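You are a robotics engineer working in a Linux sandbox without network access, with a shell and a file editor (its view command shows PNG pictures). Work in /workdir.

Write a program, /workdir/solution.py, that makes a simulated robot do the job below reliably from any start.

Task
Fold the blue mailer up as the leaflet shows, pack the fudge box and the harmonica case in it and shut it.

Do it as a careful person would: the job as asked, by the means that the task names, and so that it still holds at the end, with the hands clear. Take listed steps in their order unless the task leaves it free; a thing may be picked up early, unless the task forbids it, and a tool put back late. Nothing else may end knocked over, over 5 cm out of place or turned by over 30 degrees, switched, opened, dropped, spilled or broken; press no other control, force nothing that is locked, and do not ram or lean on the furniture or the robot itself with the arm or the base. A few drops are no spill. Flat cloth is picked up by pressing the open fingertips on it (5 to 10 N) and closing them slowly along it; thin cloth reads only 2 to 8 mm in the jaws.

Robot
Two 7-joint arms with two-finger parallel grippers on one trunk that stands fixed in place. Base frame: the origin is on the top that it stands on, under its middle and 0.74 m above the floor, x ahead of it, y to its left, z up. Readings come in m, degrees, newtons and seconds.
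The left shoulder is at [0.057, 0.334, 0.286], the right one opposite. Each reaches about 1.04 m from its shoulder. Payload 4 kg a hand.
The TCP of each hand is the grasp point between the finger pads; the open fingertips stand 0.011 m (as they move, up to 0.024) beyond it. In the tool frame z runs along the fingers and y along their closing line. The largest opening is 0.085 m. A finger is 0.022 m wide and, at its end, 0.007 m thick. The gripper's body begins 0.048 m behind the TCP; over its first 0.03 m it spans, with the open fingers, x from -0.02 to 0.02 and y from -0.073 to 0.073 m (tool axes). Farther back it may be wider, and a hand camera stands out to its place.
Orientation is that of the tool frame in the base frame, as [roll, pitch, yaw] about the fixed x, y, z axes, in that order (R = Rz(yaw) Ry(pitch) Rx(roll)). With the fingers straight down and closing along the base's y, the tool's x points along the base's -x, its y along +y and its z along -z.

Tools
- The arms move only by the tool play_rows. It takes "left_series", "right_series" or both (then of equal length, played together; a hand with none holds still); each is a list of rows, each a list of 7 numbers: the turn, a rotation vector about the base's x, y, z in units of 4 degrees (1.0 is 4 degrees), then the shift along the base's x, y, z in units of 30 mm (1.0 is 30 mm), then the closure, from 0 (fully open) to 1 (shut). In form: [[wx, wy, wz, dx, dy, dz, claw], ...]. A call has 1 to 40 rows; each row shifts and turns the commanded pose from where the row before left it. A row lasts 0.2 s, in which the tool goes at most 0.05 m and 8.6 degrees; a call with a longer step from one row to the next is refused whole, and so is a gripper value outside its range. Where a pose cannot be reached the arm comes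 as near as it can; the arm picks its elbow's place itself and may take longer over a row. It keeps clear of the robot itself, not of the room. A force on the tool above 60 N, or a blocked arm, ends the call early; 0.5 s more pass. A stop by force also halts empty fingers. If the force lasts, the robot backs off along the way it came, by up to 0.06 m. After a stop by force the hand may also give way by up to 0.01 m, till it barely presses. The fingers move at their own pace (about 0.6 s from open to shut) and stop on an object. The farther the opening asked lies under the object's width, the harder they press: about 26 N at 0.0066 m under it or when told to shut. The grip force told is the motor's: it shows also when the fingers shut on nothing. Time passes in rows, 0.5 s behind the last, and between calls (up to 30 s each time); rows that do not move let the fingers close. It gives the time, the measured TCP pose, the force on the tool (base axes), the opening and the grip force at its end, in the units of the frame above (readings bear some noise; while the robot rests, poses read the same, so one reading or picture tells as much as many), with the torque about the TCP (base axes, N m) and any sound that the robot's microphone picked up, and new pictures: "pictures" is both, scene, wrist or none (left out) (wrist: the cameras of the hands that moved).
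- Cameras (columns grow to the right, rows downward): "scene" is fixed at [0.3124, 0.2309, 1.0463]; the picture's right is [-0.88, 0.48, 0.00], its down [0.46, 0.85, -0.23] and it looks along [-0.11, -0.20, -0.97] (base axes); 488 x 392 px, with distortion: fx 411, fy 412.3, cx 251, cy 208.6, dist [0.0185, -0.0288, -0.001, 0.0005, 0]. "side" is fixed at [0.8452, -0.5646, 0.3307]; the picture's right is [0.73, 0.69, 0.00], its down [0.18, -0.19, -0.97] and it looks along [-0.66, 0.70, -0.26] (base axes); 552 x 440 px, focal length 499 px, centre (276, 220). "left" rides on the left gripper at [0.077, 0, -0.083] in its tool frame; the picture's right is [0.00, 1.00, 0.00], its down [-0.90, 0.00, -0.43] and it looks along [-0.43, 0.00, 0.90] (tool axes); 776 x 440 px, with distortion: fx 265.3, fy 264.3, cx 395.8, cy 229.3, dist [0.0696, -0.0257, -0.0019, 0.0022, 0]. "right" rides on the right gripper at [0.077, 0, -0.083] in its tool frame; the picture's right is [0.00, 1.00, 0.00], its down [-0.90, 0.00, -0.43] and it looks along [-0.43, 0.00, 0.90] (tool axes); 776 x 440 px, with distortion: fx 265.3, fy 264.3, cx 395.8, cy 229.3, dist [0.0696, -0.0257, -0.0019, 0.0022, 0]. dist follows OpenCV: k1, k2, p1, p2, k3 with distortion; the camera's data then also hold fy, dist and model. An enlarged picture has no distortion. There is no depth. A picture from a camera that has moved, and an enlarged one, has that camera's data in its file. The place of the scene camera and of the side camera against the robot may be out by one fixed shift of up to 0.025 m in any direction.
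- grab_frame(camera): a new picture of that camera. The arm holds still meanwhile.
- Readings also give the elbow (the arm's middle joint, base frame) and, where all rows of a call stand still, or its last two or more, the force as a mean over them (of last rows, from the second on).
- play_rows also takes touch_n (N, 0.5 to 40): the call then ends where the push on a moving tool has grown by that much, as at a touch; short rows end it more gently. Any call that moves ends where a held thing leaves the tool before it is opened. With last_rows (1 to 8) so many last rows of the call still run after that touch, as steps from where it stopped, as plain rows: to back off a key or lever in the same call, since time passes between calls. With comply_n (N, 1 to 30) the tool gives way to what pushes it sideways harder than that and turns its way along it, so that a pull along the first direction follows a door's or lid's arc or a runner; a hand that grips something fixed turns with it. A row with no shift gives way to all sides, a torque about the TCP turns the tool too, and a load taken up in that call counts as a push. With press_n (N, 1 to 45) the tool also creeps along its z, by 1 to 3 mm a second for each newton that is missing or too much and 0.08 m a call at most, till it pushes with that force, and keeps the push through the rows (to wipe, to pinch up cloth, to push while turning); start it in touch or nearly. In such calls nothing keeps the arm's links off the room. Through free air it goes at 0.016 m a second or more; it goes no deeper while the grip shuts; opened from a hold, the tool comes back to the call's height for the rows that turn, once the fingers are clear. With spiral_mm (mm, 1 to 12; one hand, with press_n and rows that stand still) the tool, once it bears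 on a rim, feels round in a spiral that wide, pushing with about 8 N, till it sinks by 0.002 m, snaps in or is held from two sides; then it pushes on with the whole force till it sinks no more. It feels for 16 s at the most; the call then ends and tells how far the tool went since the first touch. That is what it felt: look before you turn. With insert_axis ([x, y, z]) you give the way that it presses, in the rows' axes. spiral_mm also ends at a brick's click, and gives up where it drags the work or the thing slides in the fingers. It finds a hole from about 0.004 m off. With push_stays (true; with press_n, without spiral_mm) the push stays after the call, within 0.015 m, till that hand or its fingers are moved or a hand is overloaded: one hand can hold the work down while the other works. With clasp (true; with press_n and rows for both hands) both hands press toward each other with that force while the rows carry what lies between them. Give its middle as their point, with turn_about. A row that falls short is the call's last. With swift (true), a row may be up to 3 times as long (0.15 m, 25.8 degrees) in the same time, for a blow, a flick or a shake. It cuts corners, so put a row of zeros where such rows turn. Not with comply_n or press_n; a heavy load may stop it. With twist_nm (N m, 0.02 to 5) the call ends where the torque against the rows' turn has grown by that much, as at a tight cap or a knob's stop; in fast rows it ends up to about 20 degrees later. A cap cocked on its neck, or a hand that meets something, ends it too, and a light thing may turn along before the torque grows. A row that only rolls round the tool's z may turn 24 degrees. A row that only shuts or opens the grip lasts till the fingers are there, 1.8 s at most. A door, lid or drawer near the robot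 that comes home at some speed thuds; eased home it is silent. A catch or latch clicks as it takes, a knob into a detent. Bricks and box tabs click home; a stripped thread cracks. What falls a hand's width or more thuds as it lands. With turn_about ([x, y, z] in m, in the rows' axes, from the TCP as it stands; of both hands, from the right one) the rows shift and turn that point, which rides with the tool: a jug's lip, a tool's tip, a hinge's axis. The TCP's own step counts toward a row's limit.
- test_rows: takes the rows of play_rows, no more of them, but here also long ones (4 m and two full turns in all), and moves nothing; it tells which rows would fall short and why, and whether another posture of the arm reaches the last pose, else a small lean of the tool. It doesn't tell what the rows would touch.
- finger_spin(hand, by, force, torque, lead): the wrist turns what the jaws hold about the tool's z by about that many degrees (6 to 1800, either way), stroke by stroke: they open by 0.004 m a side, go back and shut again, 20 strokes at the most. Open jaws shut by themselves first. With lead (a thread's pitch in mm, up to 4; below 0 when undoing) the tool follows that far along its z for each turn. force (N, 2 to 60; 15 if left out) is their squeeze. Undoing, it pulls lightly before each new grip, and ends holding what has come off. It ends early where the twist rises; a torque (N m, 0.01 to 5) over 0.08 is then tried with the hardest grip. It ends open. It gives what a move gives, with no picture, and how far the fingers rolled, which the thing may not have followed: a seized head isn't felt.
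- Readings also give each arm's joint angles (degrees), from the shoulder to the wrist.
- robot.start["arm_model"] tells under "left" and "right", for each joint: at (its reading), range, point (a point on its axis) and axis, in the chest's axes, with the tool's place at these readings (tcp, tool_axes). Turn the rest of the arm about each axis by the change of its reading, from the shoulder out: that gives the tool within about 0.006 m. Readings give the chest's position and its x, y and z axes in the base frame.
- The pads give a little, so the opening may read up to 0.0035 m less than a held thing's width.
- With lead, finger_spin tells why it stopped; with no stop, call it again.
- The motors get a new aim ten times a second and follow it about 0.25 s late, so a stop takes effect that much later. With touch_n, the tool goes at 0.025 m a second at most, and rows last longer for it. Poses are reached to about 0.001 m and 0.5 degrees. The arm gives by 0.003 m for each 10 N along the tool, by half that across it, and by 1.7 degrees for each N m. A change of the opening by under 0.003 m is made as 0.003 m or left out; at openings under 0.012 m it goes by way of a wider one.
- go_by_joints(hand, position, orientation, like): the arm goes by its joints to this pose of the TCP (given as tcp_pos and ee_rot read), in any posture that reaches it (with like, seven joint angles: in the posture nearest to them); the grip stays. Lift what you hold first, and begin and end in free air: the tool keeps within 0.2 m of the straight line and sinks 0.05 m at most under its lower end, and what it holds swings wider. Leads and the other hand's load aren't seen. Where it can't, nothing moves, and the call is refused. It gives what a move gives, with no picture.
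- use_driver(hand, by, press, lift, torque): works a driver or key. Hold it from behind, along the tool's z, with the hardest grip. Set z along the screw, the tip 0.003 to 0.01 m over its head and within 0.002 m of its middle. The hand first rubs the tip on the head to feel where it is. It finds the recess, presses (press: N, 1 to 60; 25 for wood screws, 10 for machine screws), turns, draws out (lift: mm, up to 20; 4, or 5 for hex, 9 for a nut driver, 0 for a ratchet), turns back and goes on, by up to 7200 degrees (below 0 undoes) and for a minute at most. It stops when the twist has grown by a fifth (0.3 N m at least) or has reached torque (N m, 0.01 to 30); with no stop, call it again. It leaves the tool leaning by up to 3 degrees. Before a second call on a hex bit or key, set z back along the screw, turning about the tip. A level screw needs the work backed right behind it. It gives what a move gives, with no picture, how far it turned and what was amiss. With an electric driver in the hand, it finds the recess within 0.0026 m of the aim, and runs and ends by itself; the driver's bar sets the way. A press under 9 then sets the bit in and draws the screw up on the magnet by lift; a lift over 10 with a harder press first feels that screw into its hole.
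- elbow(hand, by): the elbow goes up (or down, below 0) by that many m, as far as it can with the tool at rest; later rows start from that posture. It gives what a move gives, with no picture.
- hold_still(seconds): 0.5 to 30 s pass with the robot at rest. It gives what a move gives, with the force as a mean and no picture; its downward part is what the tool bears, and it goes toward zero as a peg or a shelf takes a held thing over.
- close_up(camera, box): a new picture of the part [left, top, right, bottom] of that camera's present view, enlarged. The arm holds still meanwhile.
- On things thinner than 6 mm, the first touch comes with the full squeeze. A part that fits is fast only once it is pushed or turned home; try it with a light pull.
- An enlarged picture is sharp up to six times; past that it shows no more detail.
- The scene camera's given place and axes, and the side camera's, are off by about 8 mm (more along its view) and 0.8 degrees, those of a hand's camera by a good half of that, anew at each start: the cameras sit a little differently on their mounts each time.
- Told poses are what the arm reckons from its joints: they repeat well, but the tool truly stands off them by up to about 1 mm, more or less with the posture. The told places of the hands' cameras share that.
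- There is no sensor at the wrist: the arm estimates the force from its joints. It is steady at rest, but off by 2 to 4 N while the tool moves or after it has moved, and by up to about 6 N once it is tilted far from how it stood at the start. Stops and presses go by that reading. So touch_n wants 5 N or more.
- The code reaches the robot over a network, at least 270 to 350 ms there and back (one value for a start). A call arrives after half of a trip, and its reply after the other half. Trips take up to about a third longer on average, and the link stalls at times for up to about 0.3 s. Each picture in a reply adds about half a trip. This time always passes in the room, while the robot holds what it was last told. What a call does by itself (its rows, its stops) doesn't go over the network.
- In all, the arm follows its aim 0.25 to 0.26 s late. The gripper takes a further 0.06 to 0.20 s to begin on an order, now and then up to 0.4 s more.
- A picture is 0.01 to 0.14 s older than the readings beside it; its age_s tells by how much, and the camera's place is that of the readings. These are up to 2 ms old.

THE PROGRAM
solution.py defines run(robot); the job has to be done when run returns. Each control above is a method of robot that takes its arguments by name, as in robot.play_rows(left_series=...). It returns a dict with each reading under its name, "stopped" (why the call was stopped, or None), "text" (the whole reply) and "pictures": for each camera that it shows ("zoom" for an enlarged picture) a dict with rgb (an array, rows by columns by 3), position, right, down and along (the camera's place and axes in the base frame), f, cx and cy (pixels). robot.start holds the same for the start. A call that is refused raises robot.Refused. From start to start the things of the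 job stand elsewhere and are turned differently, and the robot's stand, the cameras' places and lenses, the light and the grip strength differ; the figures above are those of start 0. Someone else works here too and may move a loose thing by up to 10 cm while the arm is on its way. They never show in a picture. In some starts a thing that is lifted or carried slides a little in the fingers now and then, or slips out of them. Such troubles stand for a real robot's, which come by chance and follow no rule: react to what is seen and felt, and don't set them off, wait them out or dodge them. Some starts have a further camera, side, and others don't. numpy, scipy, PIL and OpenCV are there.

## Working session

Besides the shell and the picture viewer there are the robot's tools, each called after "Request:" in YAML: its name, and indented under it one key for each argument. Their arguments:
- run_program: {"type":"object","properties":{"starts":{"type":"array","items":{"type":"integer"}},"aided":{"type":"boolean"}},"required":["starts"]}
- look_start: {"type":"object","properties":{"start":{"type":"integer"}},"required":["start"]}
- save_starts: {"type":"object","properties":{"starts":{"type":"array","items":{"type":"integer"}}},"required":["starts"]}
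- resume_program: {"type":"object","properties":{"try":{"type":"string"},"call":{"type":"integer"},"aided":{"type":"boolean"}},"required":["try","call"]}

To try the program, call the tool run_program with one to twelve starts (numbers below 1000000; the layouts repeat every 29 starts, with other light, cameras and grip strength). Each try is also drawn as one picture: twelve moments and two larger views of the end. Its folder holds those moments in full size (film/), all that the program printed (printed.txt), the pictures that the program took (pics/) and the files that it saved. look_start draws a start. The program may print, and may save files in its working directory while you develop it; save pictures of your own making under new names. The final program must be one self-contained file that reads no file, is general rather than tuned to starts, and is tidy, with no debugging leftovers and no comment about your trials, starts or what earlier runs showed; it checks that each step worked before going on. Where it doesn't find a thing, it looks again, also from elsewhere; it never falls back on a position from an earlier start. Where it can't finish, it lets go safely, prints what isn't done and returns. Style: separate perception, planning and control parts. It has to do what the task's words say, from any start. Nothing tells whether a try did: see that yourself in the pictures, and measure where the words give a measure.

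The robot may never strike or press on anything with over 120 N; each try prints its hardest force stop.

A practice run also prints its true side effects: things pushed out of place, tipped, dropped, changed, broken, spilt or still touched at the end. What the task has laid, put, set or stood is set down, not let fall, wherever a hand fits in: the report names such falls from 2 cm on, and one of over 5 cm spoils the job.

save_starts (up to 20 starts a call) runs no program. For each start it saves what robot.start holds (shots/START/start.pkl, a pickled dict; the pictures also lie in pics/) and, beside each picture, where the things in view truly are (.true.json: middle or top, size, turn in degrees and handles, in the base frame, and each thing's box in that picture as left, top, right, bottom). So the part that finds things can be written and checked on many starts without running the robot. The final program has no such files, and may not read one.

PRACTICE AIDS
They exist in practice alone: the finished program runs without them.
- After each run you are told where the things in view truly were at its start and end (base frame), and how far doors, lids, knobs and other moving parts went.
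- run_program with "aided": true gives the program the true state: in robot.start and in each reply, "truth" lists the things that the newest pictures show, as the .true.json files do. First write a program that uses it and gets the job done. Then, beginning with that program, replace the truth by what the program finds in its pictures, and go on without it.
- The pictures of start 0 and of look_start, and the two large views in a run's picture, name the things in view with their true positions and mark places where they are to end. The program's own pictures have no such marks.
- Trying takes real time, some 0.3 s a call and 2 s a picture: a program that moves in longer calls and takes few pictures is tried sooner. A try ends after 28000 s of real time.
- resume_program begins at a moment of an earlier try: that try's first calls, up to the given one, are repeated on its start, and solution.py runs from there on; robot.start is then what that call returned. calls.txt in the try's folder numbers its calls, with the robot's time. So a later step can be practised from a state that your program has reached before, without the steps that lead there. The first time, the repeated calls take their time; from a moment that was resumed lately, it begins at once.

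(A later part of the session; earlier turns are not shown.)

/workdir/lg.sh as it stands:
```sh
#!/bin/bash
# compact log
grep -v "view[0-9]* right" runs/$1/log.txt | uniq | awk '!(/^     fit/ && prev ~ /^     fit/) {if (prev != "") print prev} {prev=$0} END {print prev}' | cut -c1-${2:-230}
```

```bash
cd /workdir && cat src/e_job.py; cat dev/harness.py
```

```text
# ================================================================================================ the job
class Job:
    """The steps in the leaflet's order. Each one checks its result and raises Trouble if that is not there."""

    def __init__(self, robot):
        self.robot = robot
        self.hands = Hands(robot)
        self.eyes = Eyes(robot, self.hands)
        self.place = self.edge = None       # of the mailer; x of the table's front edge
        self.items = {}                     # where each item was last seen
        self.holds = {}                     # for each hand that holds the mailer: its plan and the path to let go
        self.carrier = None                 # the hand that has an item

    def steps(self):
        return [("laying the blank ready", self.lay_ready), ("lifting the front wall", self.open_front),
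                ("creasing the back wall", self.crease_back), ("standing the back wall up", self.stand_back),
                ("standing the front wall up", self.stand_front),
                *((f"turning in the {hand} ears", lambda hand=hand: self.turn_ears(hand)) for hand in HANDS),
                *((f"rolling in the {hand} side wall", lambda hand=hand: self.fold_side(hand)) for hand in HANDS),
                *((f"turning in the {hand} lid wing", lambda hand=hand: self.turn_wing(hand)) for hand in HANDS),
                ("creasing the tuck", self.bend_tuck),
                ("packing the fudge box", lambda: self.pack(FUDGE, CARD, 24)),
                ("packing the harmonica case", lambda: self.pack(HARMONICA, CARD + FUDGE.height, 37)),
                ("shutting the lid", self.shut), ("pushing the box back from the table's edge", self.secure)]

    def run(self):
        steps = self.steps()
        for number, (name, step) in enumerate(steps):
            if not self.attempt(name, step):
                print("Not done: " + ", ".join(name for name, _ in steps[number:]) + ".")
                return

    def attempt(self, name, step, tries=4):
        for number in range(tries):
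            try:
                if number and self.place is not None:
                    self.locate_anew()
                step()
                return True
            except (Trouble, self.robot.Refused) as trouble:
                print(f"Trouble in {name}: {trouble}")
                self.withdraw()
        return False

    # ---- hands
    def side(self, hand):
        return Side(self.place, hand)

    def hold(self, hand, plan):
        """This hand holds the mailer as `plan` says; then the other one lets go."""
        if hand not in self.holds or self.holds[hand][0] is not plan:
            self.let_go(hand)
            take, leave = plan(self.side(hand))
            self.hands.move_one(hand, take)
            self.holds[hand] = plan, leave
        self.let_go(OTHER[hand])

    def let_go(self, hand):
        if hand in self.holds:
            self.hands.move_one(hand, self.holds.pop(hand)[1])

    def require_card(self, hand, what):
        require(1.8 < self.hands.opening(hand) < 7.5, f"{what} is not between the fingers")

    def withdraw(self):
        """Sets down what is carried, opens both hands and takes them up and away."""
        self.holds.clear()
        for hand in HANDS:
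            try:
                aim = self.hands.aim[hand]
                if hand == self.carrier and self.hands.opening(hand) > 20:
                    self.hands.move_one(hand, [aim.at_height(0.002, speed=0.05)], touch_n=10)
                here = self.hands.measured(hand)
                wide = min(here.opening + (0.008 if hand == self.carrier else 0.025), MAX_OPENING)
                self.hands.move_one(hand, [here.shifted(opening=wide, pause=0.6), here.shifted(UP * max(0.02, 0.24 - here.p[2]), opening=wide, speed=0.08)])
                self.hands.move_one(hand, [survey_pose(hand)])
            except (Trouble, self.robot.Refused) as trouble:
                print(f"Trouble in withdrawing the {hand} hand: {trouble}")
        self.carrier = None

    # ---- looking
    def look(self, hand, pose):
        self.hands.move_one(hand, [pose])
        return self.eyes.view(hand)

    def look_with_both(self, pose_of):
        self.hands.move(*([pose_of(hand)] for hand in HANDS))
        return [self.eyes.view(hand) for hand in HANDS]

    def settle(self, place, share, least=0.45):
        require(share > least, "the mailer is not where it was")
        self.place = place

    def locate(self, sights, reach=0.024, least=0.45):
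        self.settle(*fit_place(sights, search_near(sights, self.place, reach), 0.006), least)

    def locate_by_flap(self, hand):
        view = self.look(hand, over_flap(self.side(hand)))
        self.locate([(view, flat_edges(FLAP_OUTLINE, [SIGN[hand]]))])
        return view

    def locate_box(self):
        views = self.look_with_both(lambda hand: waiting(self.side(hand)))
        self.locate([(view, box_edges(view, self.place)) for view in views], 0.04)
        return views

    def locate_anew(self):
        """Searches widely for the mailer, however far it is folded."""
        views = self.look_with_both(survey_pose)
        self.locate([(view, edges) for view in views for edges in (flat_edges(FLAP_OUTLINE), box_edges(view, self.place))], 0.12, 0.2)

    def require_bare(self, view, points, what):
        require(view.blue_share(points) < 0.3, f"{what} has not stayed up")

    def find_blank(self, views, calibrate=False):
        sights = [(view, flat_edges(HALF_BLANK)) for view in views]
        rough, _ = fit_place(sights, search_blank(views), 0.02)
        self.settle(*fit_place(sights, rough, 0.008, calibrate))

    def find_items(self, items, views=()):
        """Looks from one place after another till all these items are seen on the table."""
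        looks = [lambda: list(views)] + [lambda number=number: self.look_with_both(lambda hand: survey_pose(hand, number)) for number in (0, 1, 0, 3, 0)]
        for look in looks + [lambda: [self.eyes.view("scene")]]:
            views = look()
            for item in list(items) if views else ():
                place = find_item(views, item, ((self.edge - 0.05) / 2, 0), ((self.edge + 0.05) / 2, 0.56))
                if place is not None:
                    self.items[item] = place
                    items = [other for other in items if other != item]
            if not items:
                return
        raise Trouble(f"the {items[0].name} is not to be seen")

    # ---- making ready
    def survey(self):
        """Finds the flat blank. Seeing it in several ways also tells how each camera sits on its hand."""
        views = [view for number in (2, 0, 1) for view in self.look_with_both(lambda hand: survey_pose(hand, number))]
        self.find_blank(views, calibrate=True)
        return views[2:]

    def take_stock(self):
        for hand in sorted(HANDS, key=lambda hand: SIGN[hand] * self.hands.aim[hand].p[1]):
            self.hands.go_by_joints(hand, survey_pose(hand))
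        views = self.survey()
        self.edge = table_edge(views[2:])
        self.find_items(ITEMS, views)

    def lay_ready(self):
        """Takes the items out of the way and slides the blank to where both hands can work on it."""
        self.take_stock()
        for _ in range(20):
            room, ready = Room(self.place, self.edge), is_ready(self.place, self.edge)
            hindering = [item for item in ITEMS if room.gap(item, self.items[item]) < 0.008 or ready and not self.is_handy(item)]
            if hindering:
                self.park(hindering[0], room)
            elif ready:
                self.survey()
                return
            else:
                self.slide_blank()
            self.find_blank(self.look_with_both(survey_pose))
        raise Trouble("the blank does not come to its place")

    def slide_blank(self):
        paths = drag(self.place, self.edge)
        self.hands.move(**{hand: paths[hand][0][:1] if hand in paths else [aside(hand)] for hand in HANDS})
        self.hands.move(**{hand: down[1:] for hand, (down, _) in paths.items()})
        self.hands.move(**{hand: on + [survey_pose(hand)] for hand, (_, on) in paths.items()})

    def ways(self, item, goal, stands, obstacles=STAND):
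        others = [item_balls(other, place) for other, place in self.items.items() if other != item]
        return ways_to_shift(stands, item, self.items[item], goal, self.edge, np.vstack([obstacles, *others]))

    def ways_to_stage(self, item, box):
        hand = hand_beside(self.items[item])
        stands = {hand: {hand: waiting(Side(box, hand)), OTHER[hand]: aside(OTHER[hand])}}
        return self.ways(item, staging_place(Side(box, hand)), stands, np.vstack([STAND, box_balls(box)]))

    def is_handy(self, item):
        """Whether the item can be fetched with ease from where it lies once the box stands."""
        way = next(self.ways_to_stage(item, work_place(self.edge)), None)
        return way is not None and way.lean <= 30

    def park(self, item, room):
        hand = hand_beside(self.items[item])
        goal = next((place for place in parking_places(hand, self.edge) if room.gap(item, place) > 0.015), None)
        require(goal is not None, f"there is no room for the {item.name}")
        stands = {each: {each: survey_pose(each), OTHER[each]: aside(OTHER[each])} for each in (hand, OTHER[hand])}
        self.shift(item, lambda: self.ways(item, goal, stands))

    # ---- the items
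    def sight_item(self, hand, item, place, lean):
        """A close look from right over the item, and from higher up if need be. Returns its place, with the heading kept."""
        for back in (110, 190):
            seen = find_item([self.look(hand, item_grip(item, place, lean, 22, back=back))], item, place[:2], (0.11, 0.11))
            if seen is not None:
                self.items[item] = vec(*seen[:2], place[2] + wrap(2 * (seen[2] - place[2])) / 2)
                return self.items[item]
        self.hands.move_one(hand, [survey_pose(hand)])
        self.find_items([item])
        raise Trouble(f"the {item.name} is not where it was")

    def grip_item(self, hand, item, place, lean):
        self.hands.move_one(hand, [over_item(item, place, lean), item_grip(item, place, lean, 22, back=28)])
        require(not self.hands.move_one(hand, [item_grip(item, place, lean, 22, speed=25)], touch_n=12), f"the fingers met the {item.name}")
        self.carrier = hand
        self.hands.move_one(hand, [item_grip(item, place, lean, speed=60, pause=0.6)])
        require(abs(self.hands.opening(hand) - item.width) < 4, f"the {item.name} is not between the fingers")

    def shift(self, item, ways):
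        """Sets the item down at another place on the table, in the first of the `ways` that the arm can go."""
        for _ in range(3):
            way = next((way for way in ways() if self.try_way(way)), None)
            require(way is not None, f"the {item.name} cannot be reached")
            place = self.sight_item(way.hand, item, way.place, way.lean)
            if is_near(place, way.place, 0.008, 5):
                break
        hand, lean, goal = way.hand, way.lean, way.goal
        self.grip_item(hand, item, place, lean)
        self.hands.move_one(hand, carry(item, place, goal, lean, self.edge), carrying=True)
        self.hands.move_one(hand, [item_grip(item, goal, lean, speed=25)], carrying=True, touch_n=10)
        here = self.hands.aim[hand]
        self.hands.move_one(hand, [here.shifted(opening=(item.width + 22) * MM, speed=0.06, pause=0.4), over_item(item, goal, lean)])
        self.items[item], self.carrier = goal, None
        self.hands.move_one(hand, [way.stand[hand]])

    def try_way(self, way):
        for hand in (OTHER[way.hand], way.hand):
            if np.linalg.norm(self.hands.aim[hand].p - way.stand[hand].p) > 0.005:
                self.hands.move_one(hand, [way.stand[hand]])
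        return self.hands.can_play(way.hand, way.path)

    def pack(self, item, level, depth):
        """Lays the item on what is `level` mm high in the box."""
        for hand in HANDS:
            self.let_go(hand)
        self.locate_box()
        hand = hand_beside(self.items[item])
        side = self.side(hand)
        self.shift(item, lambda: self.ways_to_stage(item, self.place))
        place = self.sight_item(hand, item, staging_place(side), 0)
        self.grip_item(hand, item, place, 0)
        over, down, away = into_box(side, item, place, depth)
        self.hands.move_one(hand, over + down, carrying=True)
        self.hands.move_one(hand, away)
        self.carrier = None
        require(self.is_packed(hand, item, level), f"the {item.name} is not in the box")
        del self.items[item]

    def is_packed(self, hand, item, level):
        side = self.side(hand)
        views = (self.look(hand, side.at((x, y, 230), opening=85, forward=-8)) for x, y in ((0, -10), (35, -40), (-35, -40)))
        packed = any(find_item([view], item, self.place[:2], (0.03, 0.03), level) is not None for view in views)
        self.hands.move_one(hand, [waiting(side)])
        return packed

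    # ---- folding
    def open_front(self):
        self.hands.move(*([before_flap(self.side(hand))] for hand in HANDS))
        self.hold("right", hold_base)
        self.locate([(self.eyes.view("left"), flat_edges(HALF_BLANK))])
        side = self.side("left")
        self.hands.move(left=lift_front(side) + bend_front(side, 130, 0.8))
        self.require_bare(self.look("left", before_flap(side)), side.patch((30, 80), (-114, -102)), "the front wall")

    def crease_back(self):
        self.hold("right", hold_base)
        self.hands.move(left=pinch_front(self.side("left")))
        self.require_card("left", "the front wall")
        del self.holds["right"]
        self.hands.move(right=[self.hands.aim["right"].shifted(0.03 * UP)])
        self.place = work_place(self.edge)
        side = self.side("left")
        take, leave = hold_back_wall(self.side("right"))
        self.hands.move(left=[front_grip(side, lean=8, speed=60)], right=take[:1])
        self.hands.move(right=take[1:])
        self.hands.move(left=swing_base(side))
        self.hands.move(right=leave)
        self.hands.move(left=free_lid(side))
        self.hold("right", hold_flap)
        self.hands.move(left=leave_front(side))
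        self.require_bare(self.locate_by_flap("left"), side.patch((112, 128), (170, 192)), "the lid")

    def stand_back(self):
        self.hold("right", hold_flap)
        side = self.side("left")
        self.hands.move(left=bend_back(side))
        self.require_bare(self.locate_by_flap("left"), side.patch((88, 110), (92, 98)), "the back wall")

    def stand_front(self):
        self.hold("right", hold_between_ears)
        side = self.side("left")
        self.hands.move(left=[side.at((120, -140, 150), forward=20)] + bend_front(side, 149, 4.4))
        self.require_bare(self.locate_by_flap("left"), side.patch((88, 110), (-101, -95)), "the front wall")

    def turn_ears(self, hand):
        self.hold(OTHER[hand], hold_between_ears if hand == "left" else hold_flap_root)
        self.locate_by_flap(hand)
        side = self.side(hand)
        self.hands.move_one(hand, [waiting(side)] + bend_front_ear(side) + bend_back_ear(side))
        view = self.locate_by_flap(hand)
        for name, ys in (("front", (-74, -64)), ("back", (64, 74))):
            self.require_bare(view, side.patch((98, 114), ys), f"the {name} ear")

    def fold_side(self, hand):
        if hand == "left":
            self.hold("right", hold_ears)
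            self.require_card("right", "an ear")
        elif "left" not in self.holds:
            self.hold("left", hold_side_wall)
        self.let_go(hand)
        self.locate_by_flap(hand)
        side = self.side(hand)
        to_pinch, upright = raise_side_wall(side)
        self.hands.move_one(hand, to_pinch)
        self.require_card(hand, "the inner wall")
        self.hands.move_one(hand, upright + roll_side_wall(side))
        self.seat(side)

    def seat(self, side):
        """Squeezes the rolled wall and bears down on it in turns, till both tabs click into their slots."""
        hand, z, clicks = side.hand, 14, self.hands.sounds.count("click")
        self.hands.move_one(hand, [astride(side, z, 0, pause=0.8)])
        clicks += self.hands.sounds.count("click")
        for push, opening in itertools.product((40, 45, 50), (13, 9, 0)):
            if clicks < 2:
                z -= np.clip((push - self.hands.force(hand)[2]) / 3, 0, 8) if z > -8 else 0
            if clicks < 2 or opening == 0:
                self.hands.move_one(hand, [astride(side, z, opening, pause=0.8)])
                clicks += self.hands.sounds.count("click")
            if clicks >= 2 and opening == 0:
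                self.hands.move_one(hand, [astride(side, z + 3, 0, 20)])
                self.holds[hand] = None, leave_side_wall(side)
                return
        raise Trouble("the tabs have not clicked")

    def turn_wing(self, hand):
        if hand == "left":
            for each in HANDS:
                self.let_go(each)
            self.locate_box()
        self.hold(OTHER[hand], hold_side_wall)
        side = self.side(hand)
        self.hands.move_one(hand, bend_wing(side))
        self.require_bare(self.look(hand, over_flap(side)), side.patch((108, 124), (66, 74), 125), "the wing")
        self.hands.move_one(hand, [waiting(side)])

    def bend_tuck(self):
        self.hold("left", hold_side_wall)
        to_pinch, over = crease_tuck(self.side("right"))
        self.hands.move(right=to_pinch)
        self.require_card("right", "the tuck")
        self.hands.move(right=over)

    def shut(self):
        self.locate_box()
        self.hold("left", hold_rim)
        self.hands.move(right=close_lid(self.side("right")))
        self.let_go("left")
        self.robot.hold_still(seconds=3)
        require(max(stray_blue(view, self.place) for view in self.locate_box()) < 0.03, "the lid has not stayed shut")

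    def secure(self):
        overhang = on_table(self.place, (0, BOX[0, 1], 0))[0] - self.edge
        if overhang > 0:
            self.hands.move(left=[Side(self.place).at((260, -70, 220), forward=10, opening=85)],
                            right=push_back(self.side("right"), overhang + 0.01))
            self.place = self.place - vec(overhang + 0.01, 0, 0)
            self.locate_box()


def run(robot):
    Job(robot).run()


# ---- development harness
import builtins, pickle, time as _time
P = globals().get('P', {}); STATE = globals().get('STATE')
np.set_printoptions(precision=3, suppress=True, linewidth=200)
def log(*a):
    with open('log.txt', 'a') as f: builtins.print(*a, file=f)
def print(*a): log('PRINT', *a)
ab = lambda n: ''.join(w[0] for w in n.split()).upper() if ' ' in n else n
class Tap:
    """Wraps the robot: counts calls, keeps the truth and the odd texts."""
    def __init__(s, robot): s.r = robot; s.start = robot.start; s.Refused = robot.Refused; s.truth = {}; s.fresh = set(); s.n = 0; s.prev = {}; s.t = 0; s.note('start', robot.start)
    def note(s, name, r):
        t = r.get('truth'); s.t = r.get('time', s.t)
        if t:
            t = t['things'] if isinstance(t, dict) else t
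            s.fresh = {x['name'].replace('blue mailer ', '') for x in t}
            for x in t: s.truth[x['name'].replace('blue mailer ', '')] = x
        ex = [l for l in r.get('text', '').split('\n') if l and not l.startswith(('time:', 'left_', 'right_', 'chest ', 'left joints', 'right joints', 'stops so far', 'truth'))]
        if ex and name in ('play_rows', 'go_by_joints', 'test_rows') and not (len(ex) == 1 and 'left the tool' in ex[0] and not s.job.carrier): log(f'   #{s.n} {name}:', ' / '.join(ex)[:P.get('txt', 260)])
    def __getattr__(s, name):
        def call(**kw):
            r = getattr(s.r, name)(**kw); s.n += 1; s.note(name, r); return r
        return call
    def pose(s, name):
        m = s.truth.get(name); return None if m is None else vec(m['centre'][0], m['centre'][1], m['yaw'])
    def state(s, all=False):
        m = s.truth.get('blue mailer')
        if not m: return ''
        A = {ab(n): s.truth[n]['now'] for n in sorted(s.fresh) if 'now' in s.truth[n]}
        ch = {k: v for k, v in A.items() if abs(v - s.prev.get(k, 0)) > 2.4 or (all and abs(v) > 1.4)}; s.prev.update(ch)
        return f"M={','.join(str(round(x * 1000)) for x in m['centre'])}/{m['yaw']:.0f}/{m.get('tilt')} " + ' '.join(f'{k}={v:.0f}' for k, v in ch.items())
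fmt = lambda p: 'None' if p is None else f'({p[0] * 1000:.1f},{p[1] * 1000:.1f},{p[2]:.1f})'
def err(tap, name, p, period=360):
    t = tap.pose(name)
    if t is None or p is None or name not in tap.fresh: return ''
    d = p - t; d[2] = (d[2] + period / 2) % period - period / 2; return ' err' + fmt(d)
_fit, _find, _stray, _search_top = fit_place, find_item, stray_blue, search_top
class DevJob(Job):
    def __init__(s, robot):
        s.sim = type(robot).__name__ == 'Sim'; s.tap = tap = Tap(robot); tap.job = s; s.carrier = None; s.shots = []; s.k = 0; s.tag = ''
        if 'left_tcp_pos' not in tap.start: tap.start = tap.hold_still(seconds=0.5)
        Job.__init__(s, tap); G = globals(); view, move = s.eyes.view, s.hands.move
        def logged_move(left=(), right=(), **kw):
            try: return move(left, right, **kw)
            finally:
                H = s.hands; who = ('L' if left else '') + ('R' if right else '')
                if s.sim or P.get('moves', 1) and (min([p.p[2] for p in list(left) + list(right)]) < 0.15):
                    log(f"  #{tap.n} t={tap.t:.0f} {who}", ' '.join(h[0] + str(np.round(H.force(h)).astype(int).tolist()).replace(' ', '') + f'w{H.opening(h):.1f}' for h in HANDS), tap.state() if s.sim or P.get('live') else '')
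                if s.sim:
                    r = robot; T = {k: v for k, v in r.touch.items() if P.get('pads') or 'pad' not in k}
                    if T or r.warn: log('        ', ' '.join(f'{k}={v:.0f}' for k, v in T.items()), '| !', ' '.join(f'{k}={v:.0f}' for k, v in r.warn.items()))
                    r.reset_log()
        s.hands.move = logged_move
        if s.sim:
            class V:
                def blue_share(v, p): return 0
            s.eyes.view = lambda cam: V()
            G.update(search_near=lambda *a: None, fit_place=lambda *a: (tap.pose('blue mailer') + P.get('bias', 0), 1), search_blank=lambda v: tap.pose('blue mailer'), table_edge=lambda v: robot.edge,
                     find_item=lambda v, item, *a: tap.pose(item.name), stray_blue=lambda *a: 0, box_edges=lambda *a: None)
            return
        def saved_view(cam):
            v = view(cam); s.k += 1; v.k = s.k
            pic = dict(v.picture); pic['rgb'] = cv2.imencode('.png', np.asarray(pic['rgb']))[1].tobytes()
            pickle.dump(dict(cam=cam, pic=pic, mount=v.mount.copy(), mask=np.packbits(np.isnan(v.rgb[..., 0])), truth=dict(tap.truth), place=s.place, tag=s.tag,
                             poses={h: vars(s.hands.measured(h)) for h in HANDS}), open(f'view{s.k:03d}.pkl', 'wb'))
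            log(f'  #{tap.n} view{s.k} {cam}', tap.state()); return v
        s.eyes.view = saved_view
        def fit(sights, place, *a):
            p, share = _fit(sights, place, *a); log(f'     fit {fmt(p)} share {share:.2f}' + err(tap, 'blue mailer', p))
            if P.get('true_box') and s.tag[:4] in ('turn', 'pack', 'shut', 'push') and 'ears' not in s.tag: return tap.pose('blue mailer'), 1
            return p, share
        def top(view, item, z, centre, radius, yaws, step):
            p, c = _search_top(view, item, z, centre, radius, yaws, step)
            if step < 0.002: s.cands.append(f'v{view.k}:{c:.2f}' + (fmt(p) if c > 0.1 else ''))
            return p, c
        def find(views, item, *a):
            s.cands = []; p = _find(views, item, *a); log(f'     {item.name[:5]} {fmt(p)}' + err(tap, item.name, p, 180), *s.cands); return p
        def stray(view, place):
            x = _stray(view, place); log(f'     stray {x:.3f}'); return 0 if P.get('lenient') else x
        G.update(fit_place=fit, find_item=find, stray_blue=stray, search_top=top)
    def require_bare(s, view, points, what):
        if not s.sim:
            x = view.blue_share(points); log(f'     bare {what}: blue {x:.2f} seen {np.isfinite(view.colours(points)[..., 0]).mean():.2f}')
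            if not P.get('lenient'): Job.require_bare(s, view, points, what)
    def take_stock(s):
        try: Job.take_stock(s)
        finally: log('     edge', s.edge, 'mounts', {h: (s.eyes.mounts[h] * 1000).round(1).tolist() for h in HANDS}, 'q', [np.round(s.hands.reply[h + '_joint angles']).astype(int).tolist() for h in HANDS])
    def dump(s):
        pose = lambda p: (p.p.tolist(), p.axes.tolist(), float(p.opening), float(p.speed), float(p.pause))
        return dict(t=s.tap.t, n=s.tap.n, place=None if s.place is None else s.place.tolist(), edge=s.edge, items={i.name: p.tolist() for i, p in s.items.items()}, mounts={c: m.tolist() for c, m in s.eyes.mounts.items()},
                    aim={h: pose(p) for h, p in s.hands.aim.items()}, holds={h: (getattr(f, '__name__', None), [pose(p) for p in path]) for h, (f, path) in s.holds.items()}, prev=s.tap.prev)
    def restore(s, d):
        pose = lambda a: Pose(np.array(a[0]), np.array(a[1]), *a[2:])
        s.place = None if d['place'] is None else np.array(d['place']); s.edge = d['edge']; s.items = {i: np.array(d['items'][i.name]) for i in ITEMS if i.name in d['items']}
        for c, m in d['mounts'].items(): s.eyes.mounts[c][:] = m
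        s.hands.aim = {h: pose(a) for h, a in d['aim'].items()}; s.holds = {h: (globals().get(f), [pose(a) for a in path]) for h, (f, path) in d['holds'].items()}; s.tap.prev = d['prev']; s.tap.n = d['n']
    def steps(s):
        steps = Job.steps(s); a, b = P.get('from', 0), P.get('to', 99); s.names = [n for n, _ in steps]
        return steps[a:b + 1]
    def attempt(s, name, step):
        k = s.names.index(name); s.tag = name; log(f'== {k} {name} #{s.tap.n} t={s.tap.t:.0f}')
        if not s.sim:
            with open('states.txt', 'a') as f: builtins.print({k: s.dump()}, file=f)
        ok = Job.attempt(s, name, step, P.get('tries', 4))
        if s.sim: s.shots.append((name, s.tap.r.draw(*P.get('view', (50, 30, .7))))); s.saver(k + 1)
        return ok
def run(robot):
    job = DevJob(robot)
    if STATE: job.restore(STATE)
    try: job.run()
    except Exception:
        import traceback; log(traceback.format_exc())
    log('== end', f'#{job.tap.n} t={job.tap.t:.0f}', job.tap.state(True), {i.name: (job.tap.truth.get(i.name) or {}).get('centre') for i in ITEMS})
```

```bash
cd /workdir && ls runs | tail -8; ./lg.sh 052_start29 170 | grep -v "^  #[0-9]* t=" | head -120
```

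```text
051_start12
051_start6
052_start29
052_start33
052_start38
052_start44
052_start50
052_start53
== 0 laying the blank ready #0 t=0
  #4 view1 left M=236,10,2/57/0 
  #7 view3 left M=236,10,2/57/0 
  #10 view5 left M=236,10,2/57/0 
     fit (236.0,10.0,56.8) share 0.96 err(0.0,-0.0,-0.2)
     fudge (218.1,-309.5,156.0) err(-0.9,0.5,0.0) v3:0.29(219.8,-308.1,155.0) v4:0.36(218.1,-309.5,155.0) v5:0.03 v6:0.40(218.1,-309.5,156.0)
     harmo (258.4,386.3,130.0) err(1.4,-4.7,3.0) v3:0.39(258.4,386.3,130.0) v4:0.33(258.8,385.8,130.0) v5:0.33(256.9,386.6,128.0) v6:0.02
     edge 0.37429194177650443 mounts {'left': [-2.1, -1.8, -10.6, -11.9, 4.0, 0.0], 'right': [3.5, -5.7, 8.7, 2.8, -1.2, 0.2]} q [[20, -2, -21, 120, -1, 63, 50], [26, -3,
  #16 view7 left M=280,9,2/58/0 
     fit (280.0,9.8,57.6) share 0.98 err(0.0,0.8,-0.4)
  #22 view9 left M=289,9,2/75/0 
     fit (288.8,8.6,75.2) share 0.97 err(-0.2,-0.4,0.2)
  #28 view11 left M=283,11,2/86/0 
     fit (282.7,10.8,86.1) share 0.99 err(-0.3,-0.2,0.1)
  #31 view13 left M=283,11,2/86/0 
  #34 view15 left M=283,11,2/86/0 
  #37 view17 left M=283,11,2/86/0 
     fit (282.8,10.7,86.0) share 0.96 err(-0.2,-0.3,-0.0)
== 1 lifting the front wall #38 t=102
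  #41 view19 left M=283,11,2/86/0 
     fit (284.3,12.3,86.0) share 0.96 err(1.3,1.3,-0.0)
  #45 view20 left M=282,12,2/87/0 
     bare the front wall: blue 0.00 seen 0.83
== 2 creasing the back wall #45 t=136
  #57 view21 left M=270,10,2/90/0 
     fit (270.3,10.8,89.7) share 1.00 err(0.3,0.8,-0.3)
     bare the lid: blue 0.00 seen 1.00
== 3 standing the back wall up #57 t=177
  #62 view22 left M=270,10,2/90/0 RBE=-7
     fit (270.4,10.8,89.6) share 1.00 err(0.4,0.8,-0.4)
     bare the back wall: blue 0.00 seen 1.00
== 4 standing the front wall up #62 t=205
  #68 view23 left M=270,10,2/90/0 
     fit (270.1,10.4,89.6) share 1.00 err(0.1,0.4,-0.4)
     bare the front wall: blue 0.00 seen 1.00
== 5 turning in the left ears #68 t=231
  #70 view24 left M=270,10,2/90/0 
     fit (270.0,10.5,89.5) share 1.00 err(-0.0,0.5,-0.5)
  #77 view25 left M=270,10,2/90/0 FW=75
     fit (270.8,10.7,89.7) share 1.00 err(0.8,0.7,-0.3)
     bare the front ear: blue 0.00 seen 1.00
     bare the back ear: blue 0.00 seen 1.00
== 6 turning in the right ears #77 t=273
     fit (270.8,10.5,89.6) share 1.00 err(-0.2,-0.5,-0.4)
     fit (271.1,10.6,89.5) share 1.00 err(1.1,-0.4,-0.5)
     bare the front ear: blue 0.00 seen 1.00
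     bare the back ear: blue 0.00 seen 1.00
== 7 rolling in the left side wall #89 t=326
  #95 view28 left M=271,10,2/90/0 
     fit (271.4,10.7,89.6) share 1.00 err(0.4,0.7,-0.4)
   #107 play_rows: heard: click, click
== 8 rolling in the right side wall #109 t=402
     fit (270.5,5.9,89.6) share 1.00 err(-0.5,-0.1,-0.4)
   #120 play_rows: heard: click, click
== 9 turning in the left lid wing #122 t=455
  #126 view30 left M=268,7,2/90/0 
     fit (269.5,7.0,89.6) share 0.64 err(1.5,0.0,-0.4)
  #132 view32 left M=268,8,2/90/0 
     bare the wing: blue 0.00 seen 1.00
== 10 turning in the right lid wing #133 t=490
     bare the wing: blue 0.00 seen 1.00
== 11 creasing the tuck #140 t=519
== 12 packing the fudge box #143 t=539
  #146 view34 left M=267,5,2/89/0 
     fit (268.6,5.7,89.3) share 0.64 err(1.6,0.7,0.3)
   #149 test_rows: every row is in reach
     fudge (219.0,-309.9,155.0) err(-0.0,0.1,-1.0) v36:0.48(219.0,-309.9,155.0)
     fudge (266.5,-164.3,-1.0) err(-0.5,-0.3,0.0) v37:0.53(266.5,-164.3,-1.0)
     fudge (267.6,7.7,88.0) err(0.6,0.7,0.0) v38:0.87(267.6,7.7,88.0)
== 13 packing the harmonica case #168 t=594
  #170 view39 left M=263,5,2/89/0 
     fit (264.9,5.4,88.8) share 0.63 err(1.9,0.4,-0.2)
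   #173 test_rows: every row is in reach
  #175 view41 left M=263,5,2/89/0 
     harmo (259.6,389.6,127.0) err(2.6,-1.4,0.0) v41:0.35(259.6,389.6,127.0)
  #184 view42 left M=263,5,2/89/0 
     harmo (265.4,174.4,-1.0) err(2.4,-0.6,0.0) v42:0.61(265.4,174.4,-1.0)
  #191 view43 left M=263,5,2/89/0 
     harmo (265.9,5.4,89.0) err(1.9,-0.6,0.0) v43:0.26(265.9,5.4,89.0)
== 14 shutting the lid #192 t=645
  #194 view44 left M=263,5,2/89/0 
     fit (265.0,5.5,88.9) share 0.64 err(2.0,0.5,-0.1)
  #203 view46 left M=264,4,2/89/0 
     fit (265.8,4.7,89.0) share 0.63 err(1.8,0.7,0.0)
     stray 0.000
== 15 pushing the box back from the table's edge #204 t=687
== end #204 t=687 M=264,4,2/89/0 LBE=90 LFE=90 LIW=94 LLW=100 LOW=90 LWT=85 RBE=90 RFE=90 RIW=88 RLW=100 ROW=90 RWT=92 {'fudge box': [0.268, 0.006, 0.014], 'harmonica cas
```

```bash
cd /workdir && ./lg.sh 052_start38 200 | tail -32; echo; echo -----53; ./lg.sh 052_start53 200 | tail -40
```

```text
  #113 t=422 L l[1,6,42]w9.6 r[-3,0,24]w2.9 M=274,9,2/91/0 RIW=109
   #114 play_rows: heard: click, click
  #114 t=425 L l[-2,1,37]w13.5 r[-2,0,24]w2.9 M=274,9,2/91/0 RIW=90 RWT=90
  #115 t=427 L l[0,2,36]w9.6 r[-3,0,25]w2.9 M=274,9,2/91/0 
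  #116 t=428 L l[0,2,30]w9.6 r[-2,0,25]w2.9 M=274,9,2/91/0 
== 8 rolling in the right side wall #116 t=428
  #117 t=431 R l[-1,1,31]w9.6 r[0,0,-1]w29.9 M=274,7,3/91/1 LFE=84
     fit (273.6,7.2,91.2) share 0.96 err(0.6,0.2,0.2)
  #121 t=451 R l[-2,1,27]w9.1 r[1,3,0]w2.9 M=273,8,2/91/1 LIW=69 LOW=10 LWT=10 RIW=86 RWT=94
  #124 t=472 R l[1,0,21]w9.6 r[0,0,14]w17.2 M=273,6,2/91/0 LFE=90 LIW=126 LOW=90 LWT=45
  #125 t=474 R l[-1,1,28]w9.6 r[-1,-4,14]w9.6 M=273,6,2/91/0 LIW=123 LWT=57
  #126 t=476 R l[-2,4,26]w9.6 r[-1,-4,27]w14.0 M=273,6,2/91/0 LIW=108 LWT=70
  #127 t=478 R l[1,4,27]w9.6 r[-2,-6,38]w12.0 M=273,6,2/91/0 
  #128 t=480 R l[1,4,27]w9.6 r[0,-8,39]w10.9 M=273,7,2/91/0 
  #129 t=482 R l[2,4,26]w9.6 r[-3,-8,41]w13.5 M=273,7,2/91/0 
  #130 t=484 R l[1,4,27]w9.6 r[-2,-9,44]w11.2 M=273,7,2/91/0 
  #131 t=486 R l[2,4,28]w9.6 r[-2,-9,47]w10.9 M=273,7,2/91/0 
  #132 t=487 R l[2,4,27]w9.6 r[-4,-8,47]w13.5 M=273,7,2/91/0 
  #133 t=489 R l[2,5,27]w9.6 r[-5,-9,49]w11.2 M=273,7,2/91/0 
  #134 t=491 R l[1,4,26]w9.6 r[-4,-9,51]w10.9 M=273,7,2/91/0 
PRINT Trouble in rolling in the right side wall: the tabs have not clicked
   #135 play_rows: heard: click, click
  #135 t=496 L l[0,3,4]w34.3 r[1,-2,40]w9.9 M=277,10,3/89/1 LIW=88 LWT=93
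  #137 t=502 R l[1,1,2]w84.8 r[0,0,0]w34.8 M=276,11,2/90/0 FW=89
  #140 view31 left M=276,11,2/90/0 
     fit (266.5,12.3,89.9) share 0.38 err(-9.5,1.3,-0.1)
  #142 t=516 L l[0,3,13]w9.6 r[-1,0,-1]w85.3 M=276,11,2/90/0 
     fit (242.5,-11.7,80.9) share 0.00 err(-33.5,-22.7,-9.1)
PRINT Trouble in rolling in the right side wall: the mailer is not where it was
  #145 t=523 L l[0,1,1]w34.3 r[-1,0,3]w85.3 M=277,11,2/90/0 
PRINT Not done: rolling in the right side wall, turning in the left lid wing, turning in the right lid wing, creasing the tuck, packing the fudge box, packing the harmonica case, shutting the lid, pus
== end #148 t=530 M=277,11,2/90/0 LIW=86 LOW=90 LWT=93 RBE=90 RFE=90 RIW=87 ROW=90 RWT=92 {'fudge box': [0.267, -0.321, 0.011], 'harmonica case': [0.255, 0.404, 0.011]}

-----53
     fit (268.7,10.9,90.1) share 1.00 err(-0.3,-0.1,0.1)
     bare the front ear: blue 0.00 seen 1.00
     bare the back ear: blue 0.00 seen 1.00
== 6 turning in the right ears #92 t=305
  #93 t=310 L l[-5,1,34]w64.3 r[-3,-4,22]w62.4 M=269,11,2/90/0 
  #95 t=315 R l[-5,2,31]w64.8 r[-2,-1,0]w85.3 M=270,11,2/90/0 
     fit (268.4,10.6,90.2) share 1.00 err(-1.6,-0.4,0.2)
  #102 t=358 R l[-3,5,33]w65.2 r[1,0,-1]w0.0 M=270,11,2/90/0 LBE=88 LFE=84
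     fit (269.1,10.3,90.1) share 1.00 err(-0.9,-0.7,0.1)
     bare the front ear: blue 0.00 seen 1.00
     bare the back ear: blue 0.00 seen 1.00
== 7 rolling in the left side wall #104 t=361
  #106 t=376 R l[-3,4,33]w65.2 r[1,-5,22]w3.2 M=270,11,2/90/0 BW=91 FW=88 LBE=91 LFE=91
  #108 t=380 L l[0,0,1]w85.3 r[1,-2,25]w2.7 M=271,11,2/90/0 
  #110 view31 left M=271,11,2/90/0 
     fit (270.6,10.9,90.1) share 1.00 err(-0.4,-0.1,0.1)
  #112 t=400 L l[-2,-2,1]w3.2 r[2,-3,26]w2.7 M=271,10,2/90/0 RIW=74 ROW=6 RWT=10
  #116 t=422 L l[0,-2,14]w17.2 r[0,-1,25]w2.7 M=271,10,2/90/0 RFE=90 RIW=123 ROW=90 RWT=49
  #117 t=424 L l[1,1,16]w9.2 r[0,-1,26]w2.7 M=271,10,2/90/0 RWT=58
  #118 t=426 L l[-2,2,29]w13.2 r[0,-1,25]w2.7 M=271,10,2/90/0 RIW=108 RWT=69
  #119 t=428 L l[-1,4,41]w12.4 r[0,-1,26]w2.7 M=271,10,2/90/0 
  #120 t=430 L l[-2,4,41]w10.8 r[0,-1,26]w2.7 M=271,10,2/90/0 
  #121 t=431 L l[-4,2,41]w12.8 r[0,-1,25]w2.7 M=271,10,2/90/0 
  #122 t=433 L l[-4,4,44]w11.2 r[0,-1,25]w2.7 M=271,10,2/90/0 
  #123 t=435 L l[-3,4,47]w10.4 r[0,-1,25]w2.7 M=271,10,2/90/0 
  #124 t=437 L l[-4,4,48]w12.8 r[0,-1,25]w2.7 M=271,10,2/90/0 
  #125 t=439 L l[-3,3,48]w11.2 r[0,-1,25]w2.7 M=271,10,2/90/0 
  #126 t=441 L l[-4,6,51]w10.4 r[0,-1,24]w2.7 M=271,10,2/90/0 
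PRINT Trouble in rolling in the left side wall: the tabs have not clicked
  #127 t=445 L l[2,1,1]w35.6 r[0,-1,26]w2.7 M=271,10,2/90/0 
  #129 t=451 R l[-1,-1,2]w85.3 r[-1,-1,0]w28.1 M=271,8,2/89/0 BW=83 FW=85 LBE=88 LFE=84 RIW=77
  #132 view32 left M=271,8,2/89/0 RFE=84 ROW=51 RWT=39
     fit (266.8,7.5,90.7) share 0.35 err(-4.2,-0.5,1.7)
  #135 t=474 R l[-1,0,2]w85.3 r[0,-5,24]w3.2 M=269,7,2/91/0 BW=89 LFE=90
  #137 view34 left M=269,7,2/91/0 FW=87
     fit (254.8,-16.5,81.7) share 0.00 err(-14.2,-23.5,-9.3)
PRINT Trouble in rolling in the left side wall: the mailer is not where it was
  #140 t=487 R l[-1,2,0]w85.3 r[1,-2,-2]w28.1 M=270,6,2/91/0 BW=83 FW=85 LFE=84
PRINT Not done: rolling in the left side wall, rolling in the right side wall, turning in the left lid wing, turning in the right lid wing, creasing the tuck, packing the fudge box, packing the harmon
== end #141 t=489 M=270,6,2/91/0 FW=85 LBE=88 LFE=84 RBE=88 RFE=84 RIW=76 ROW=50 RWT=39 {'fudge box': [0.258, -0.375, 0.011], 'harmonica case': [0.264, 0.32, 0.011]}
```

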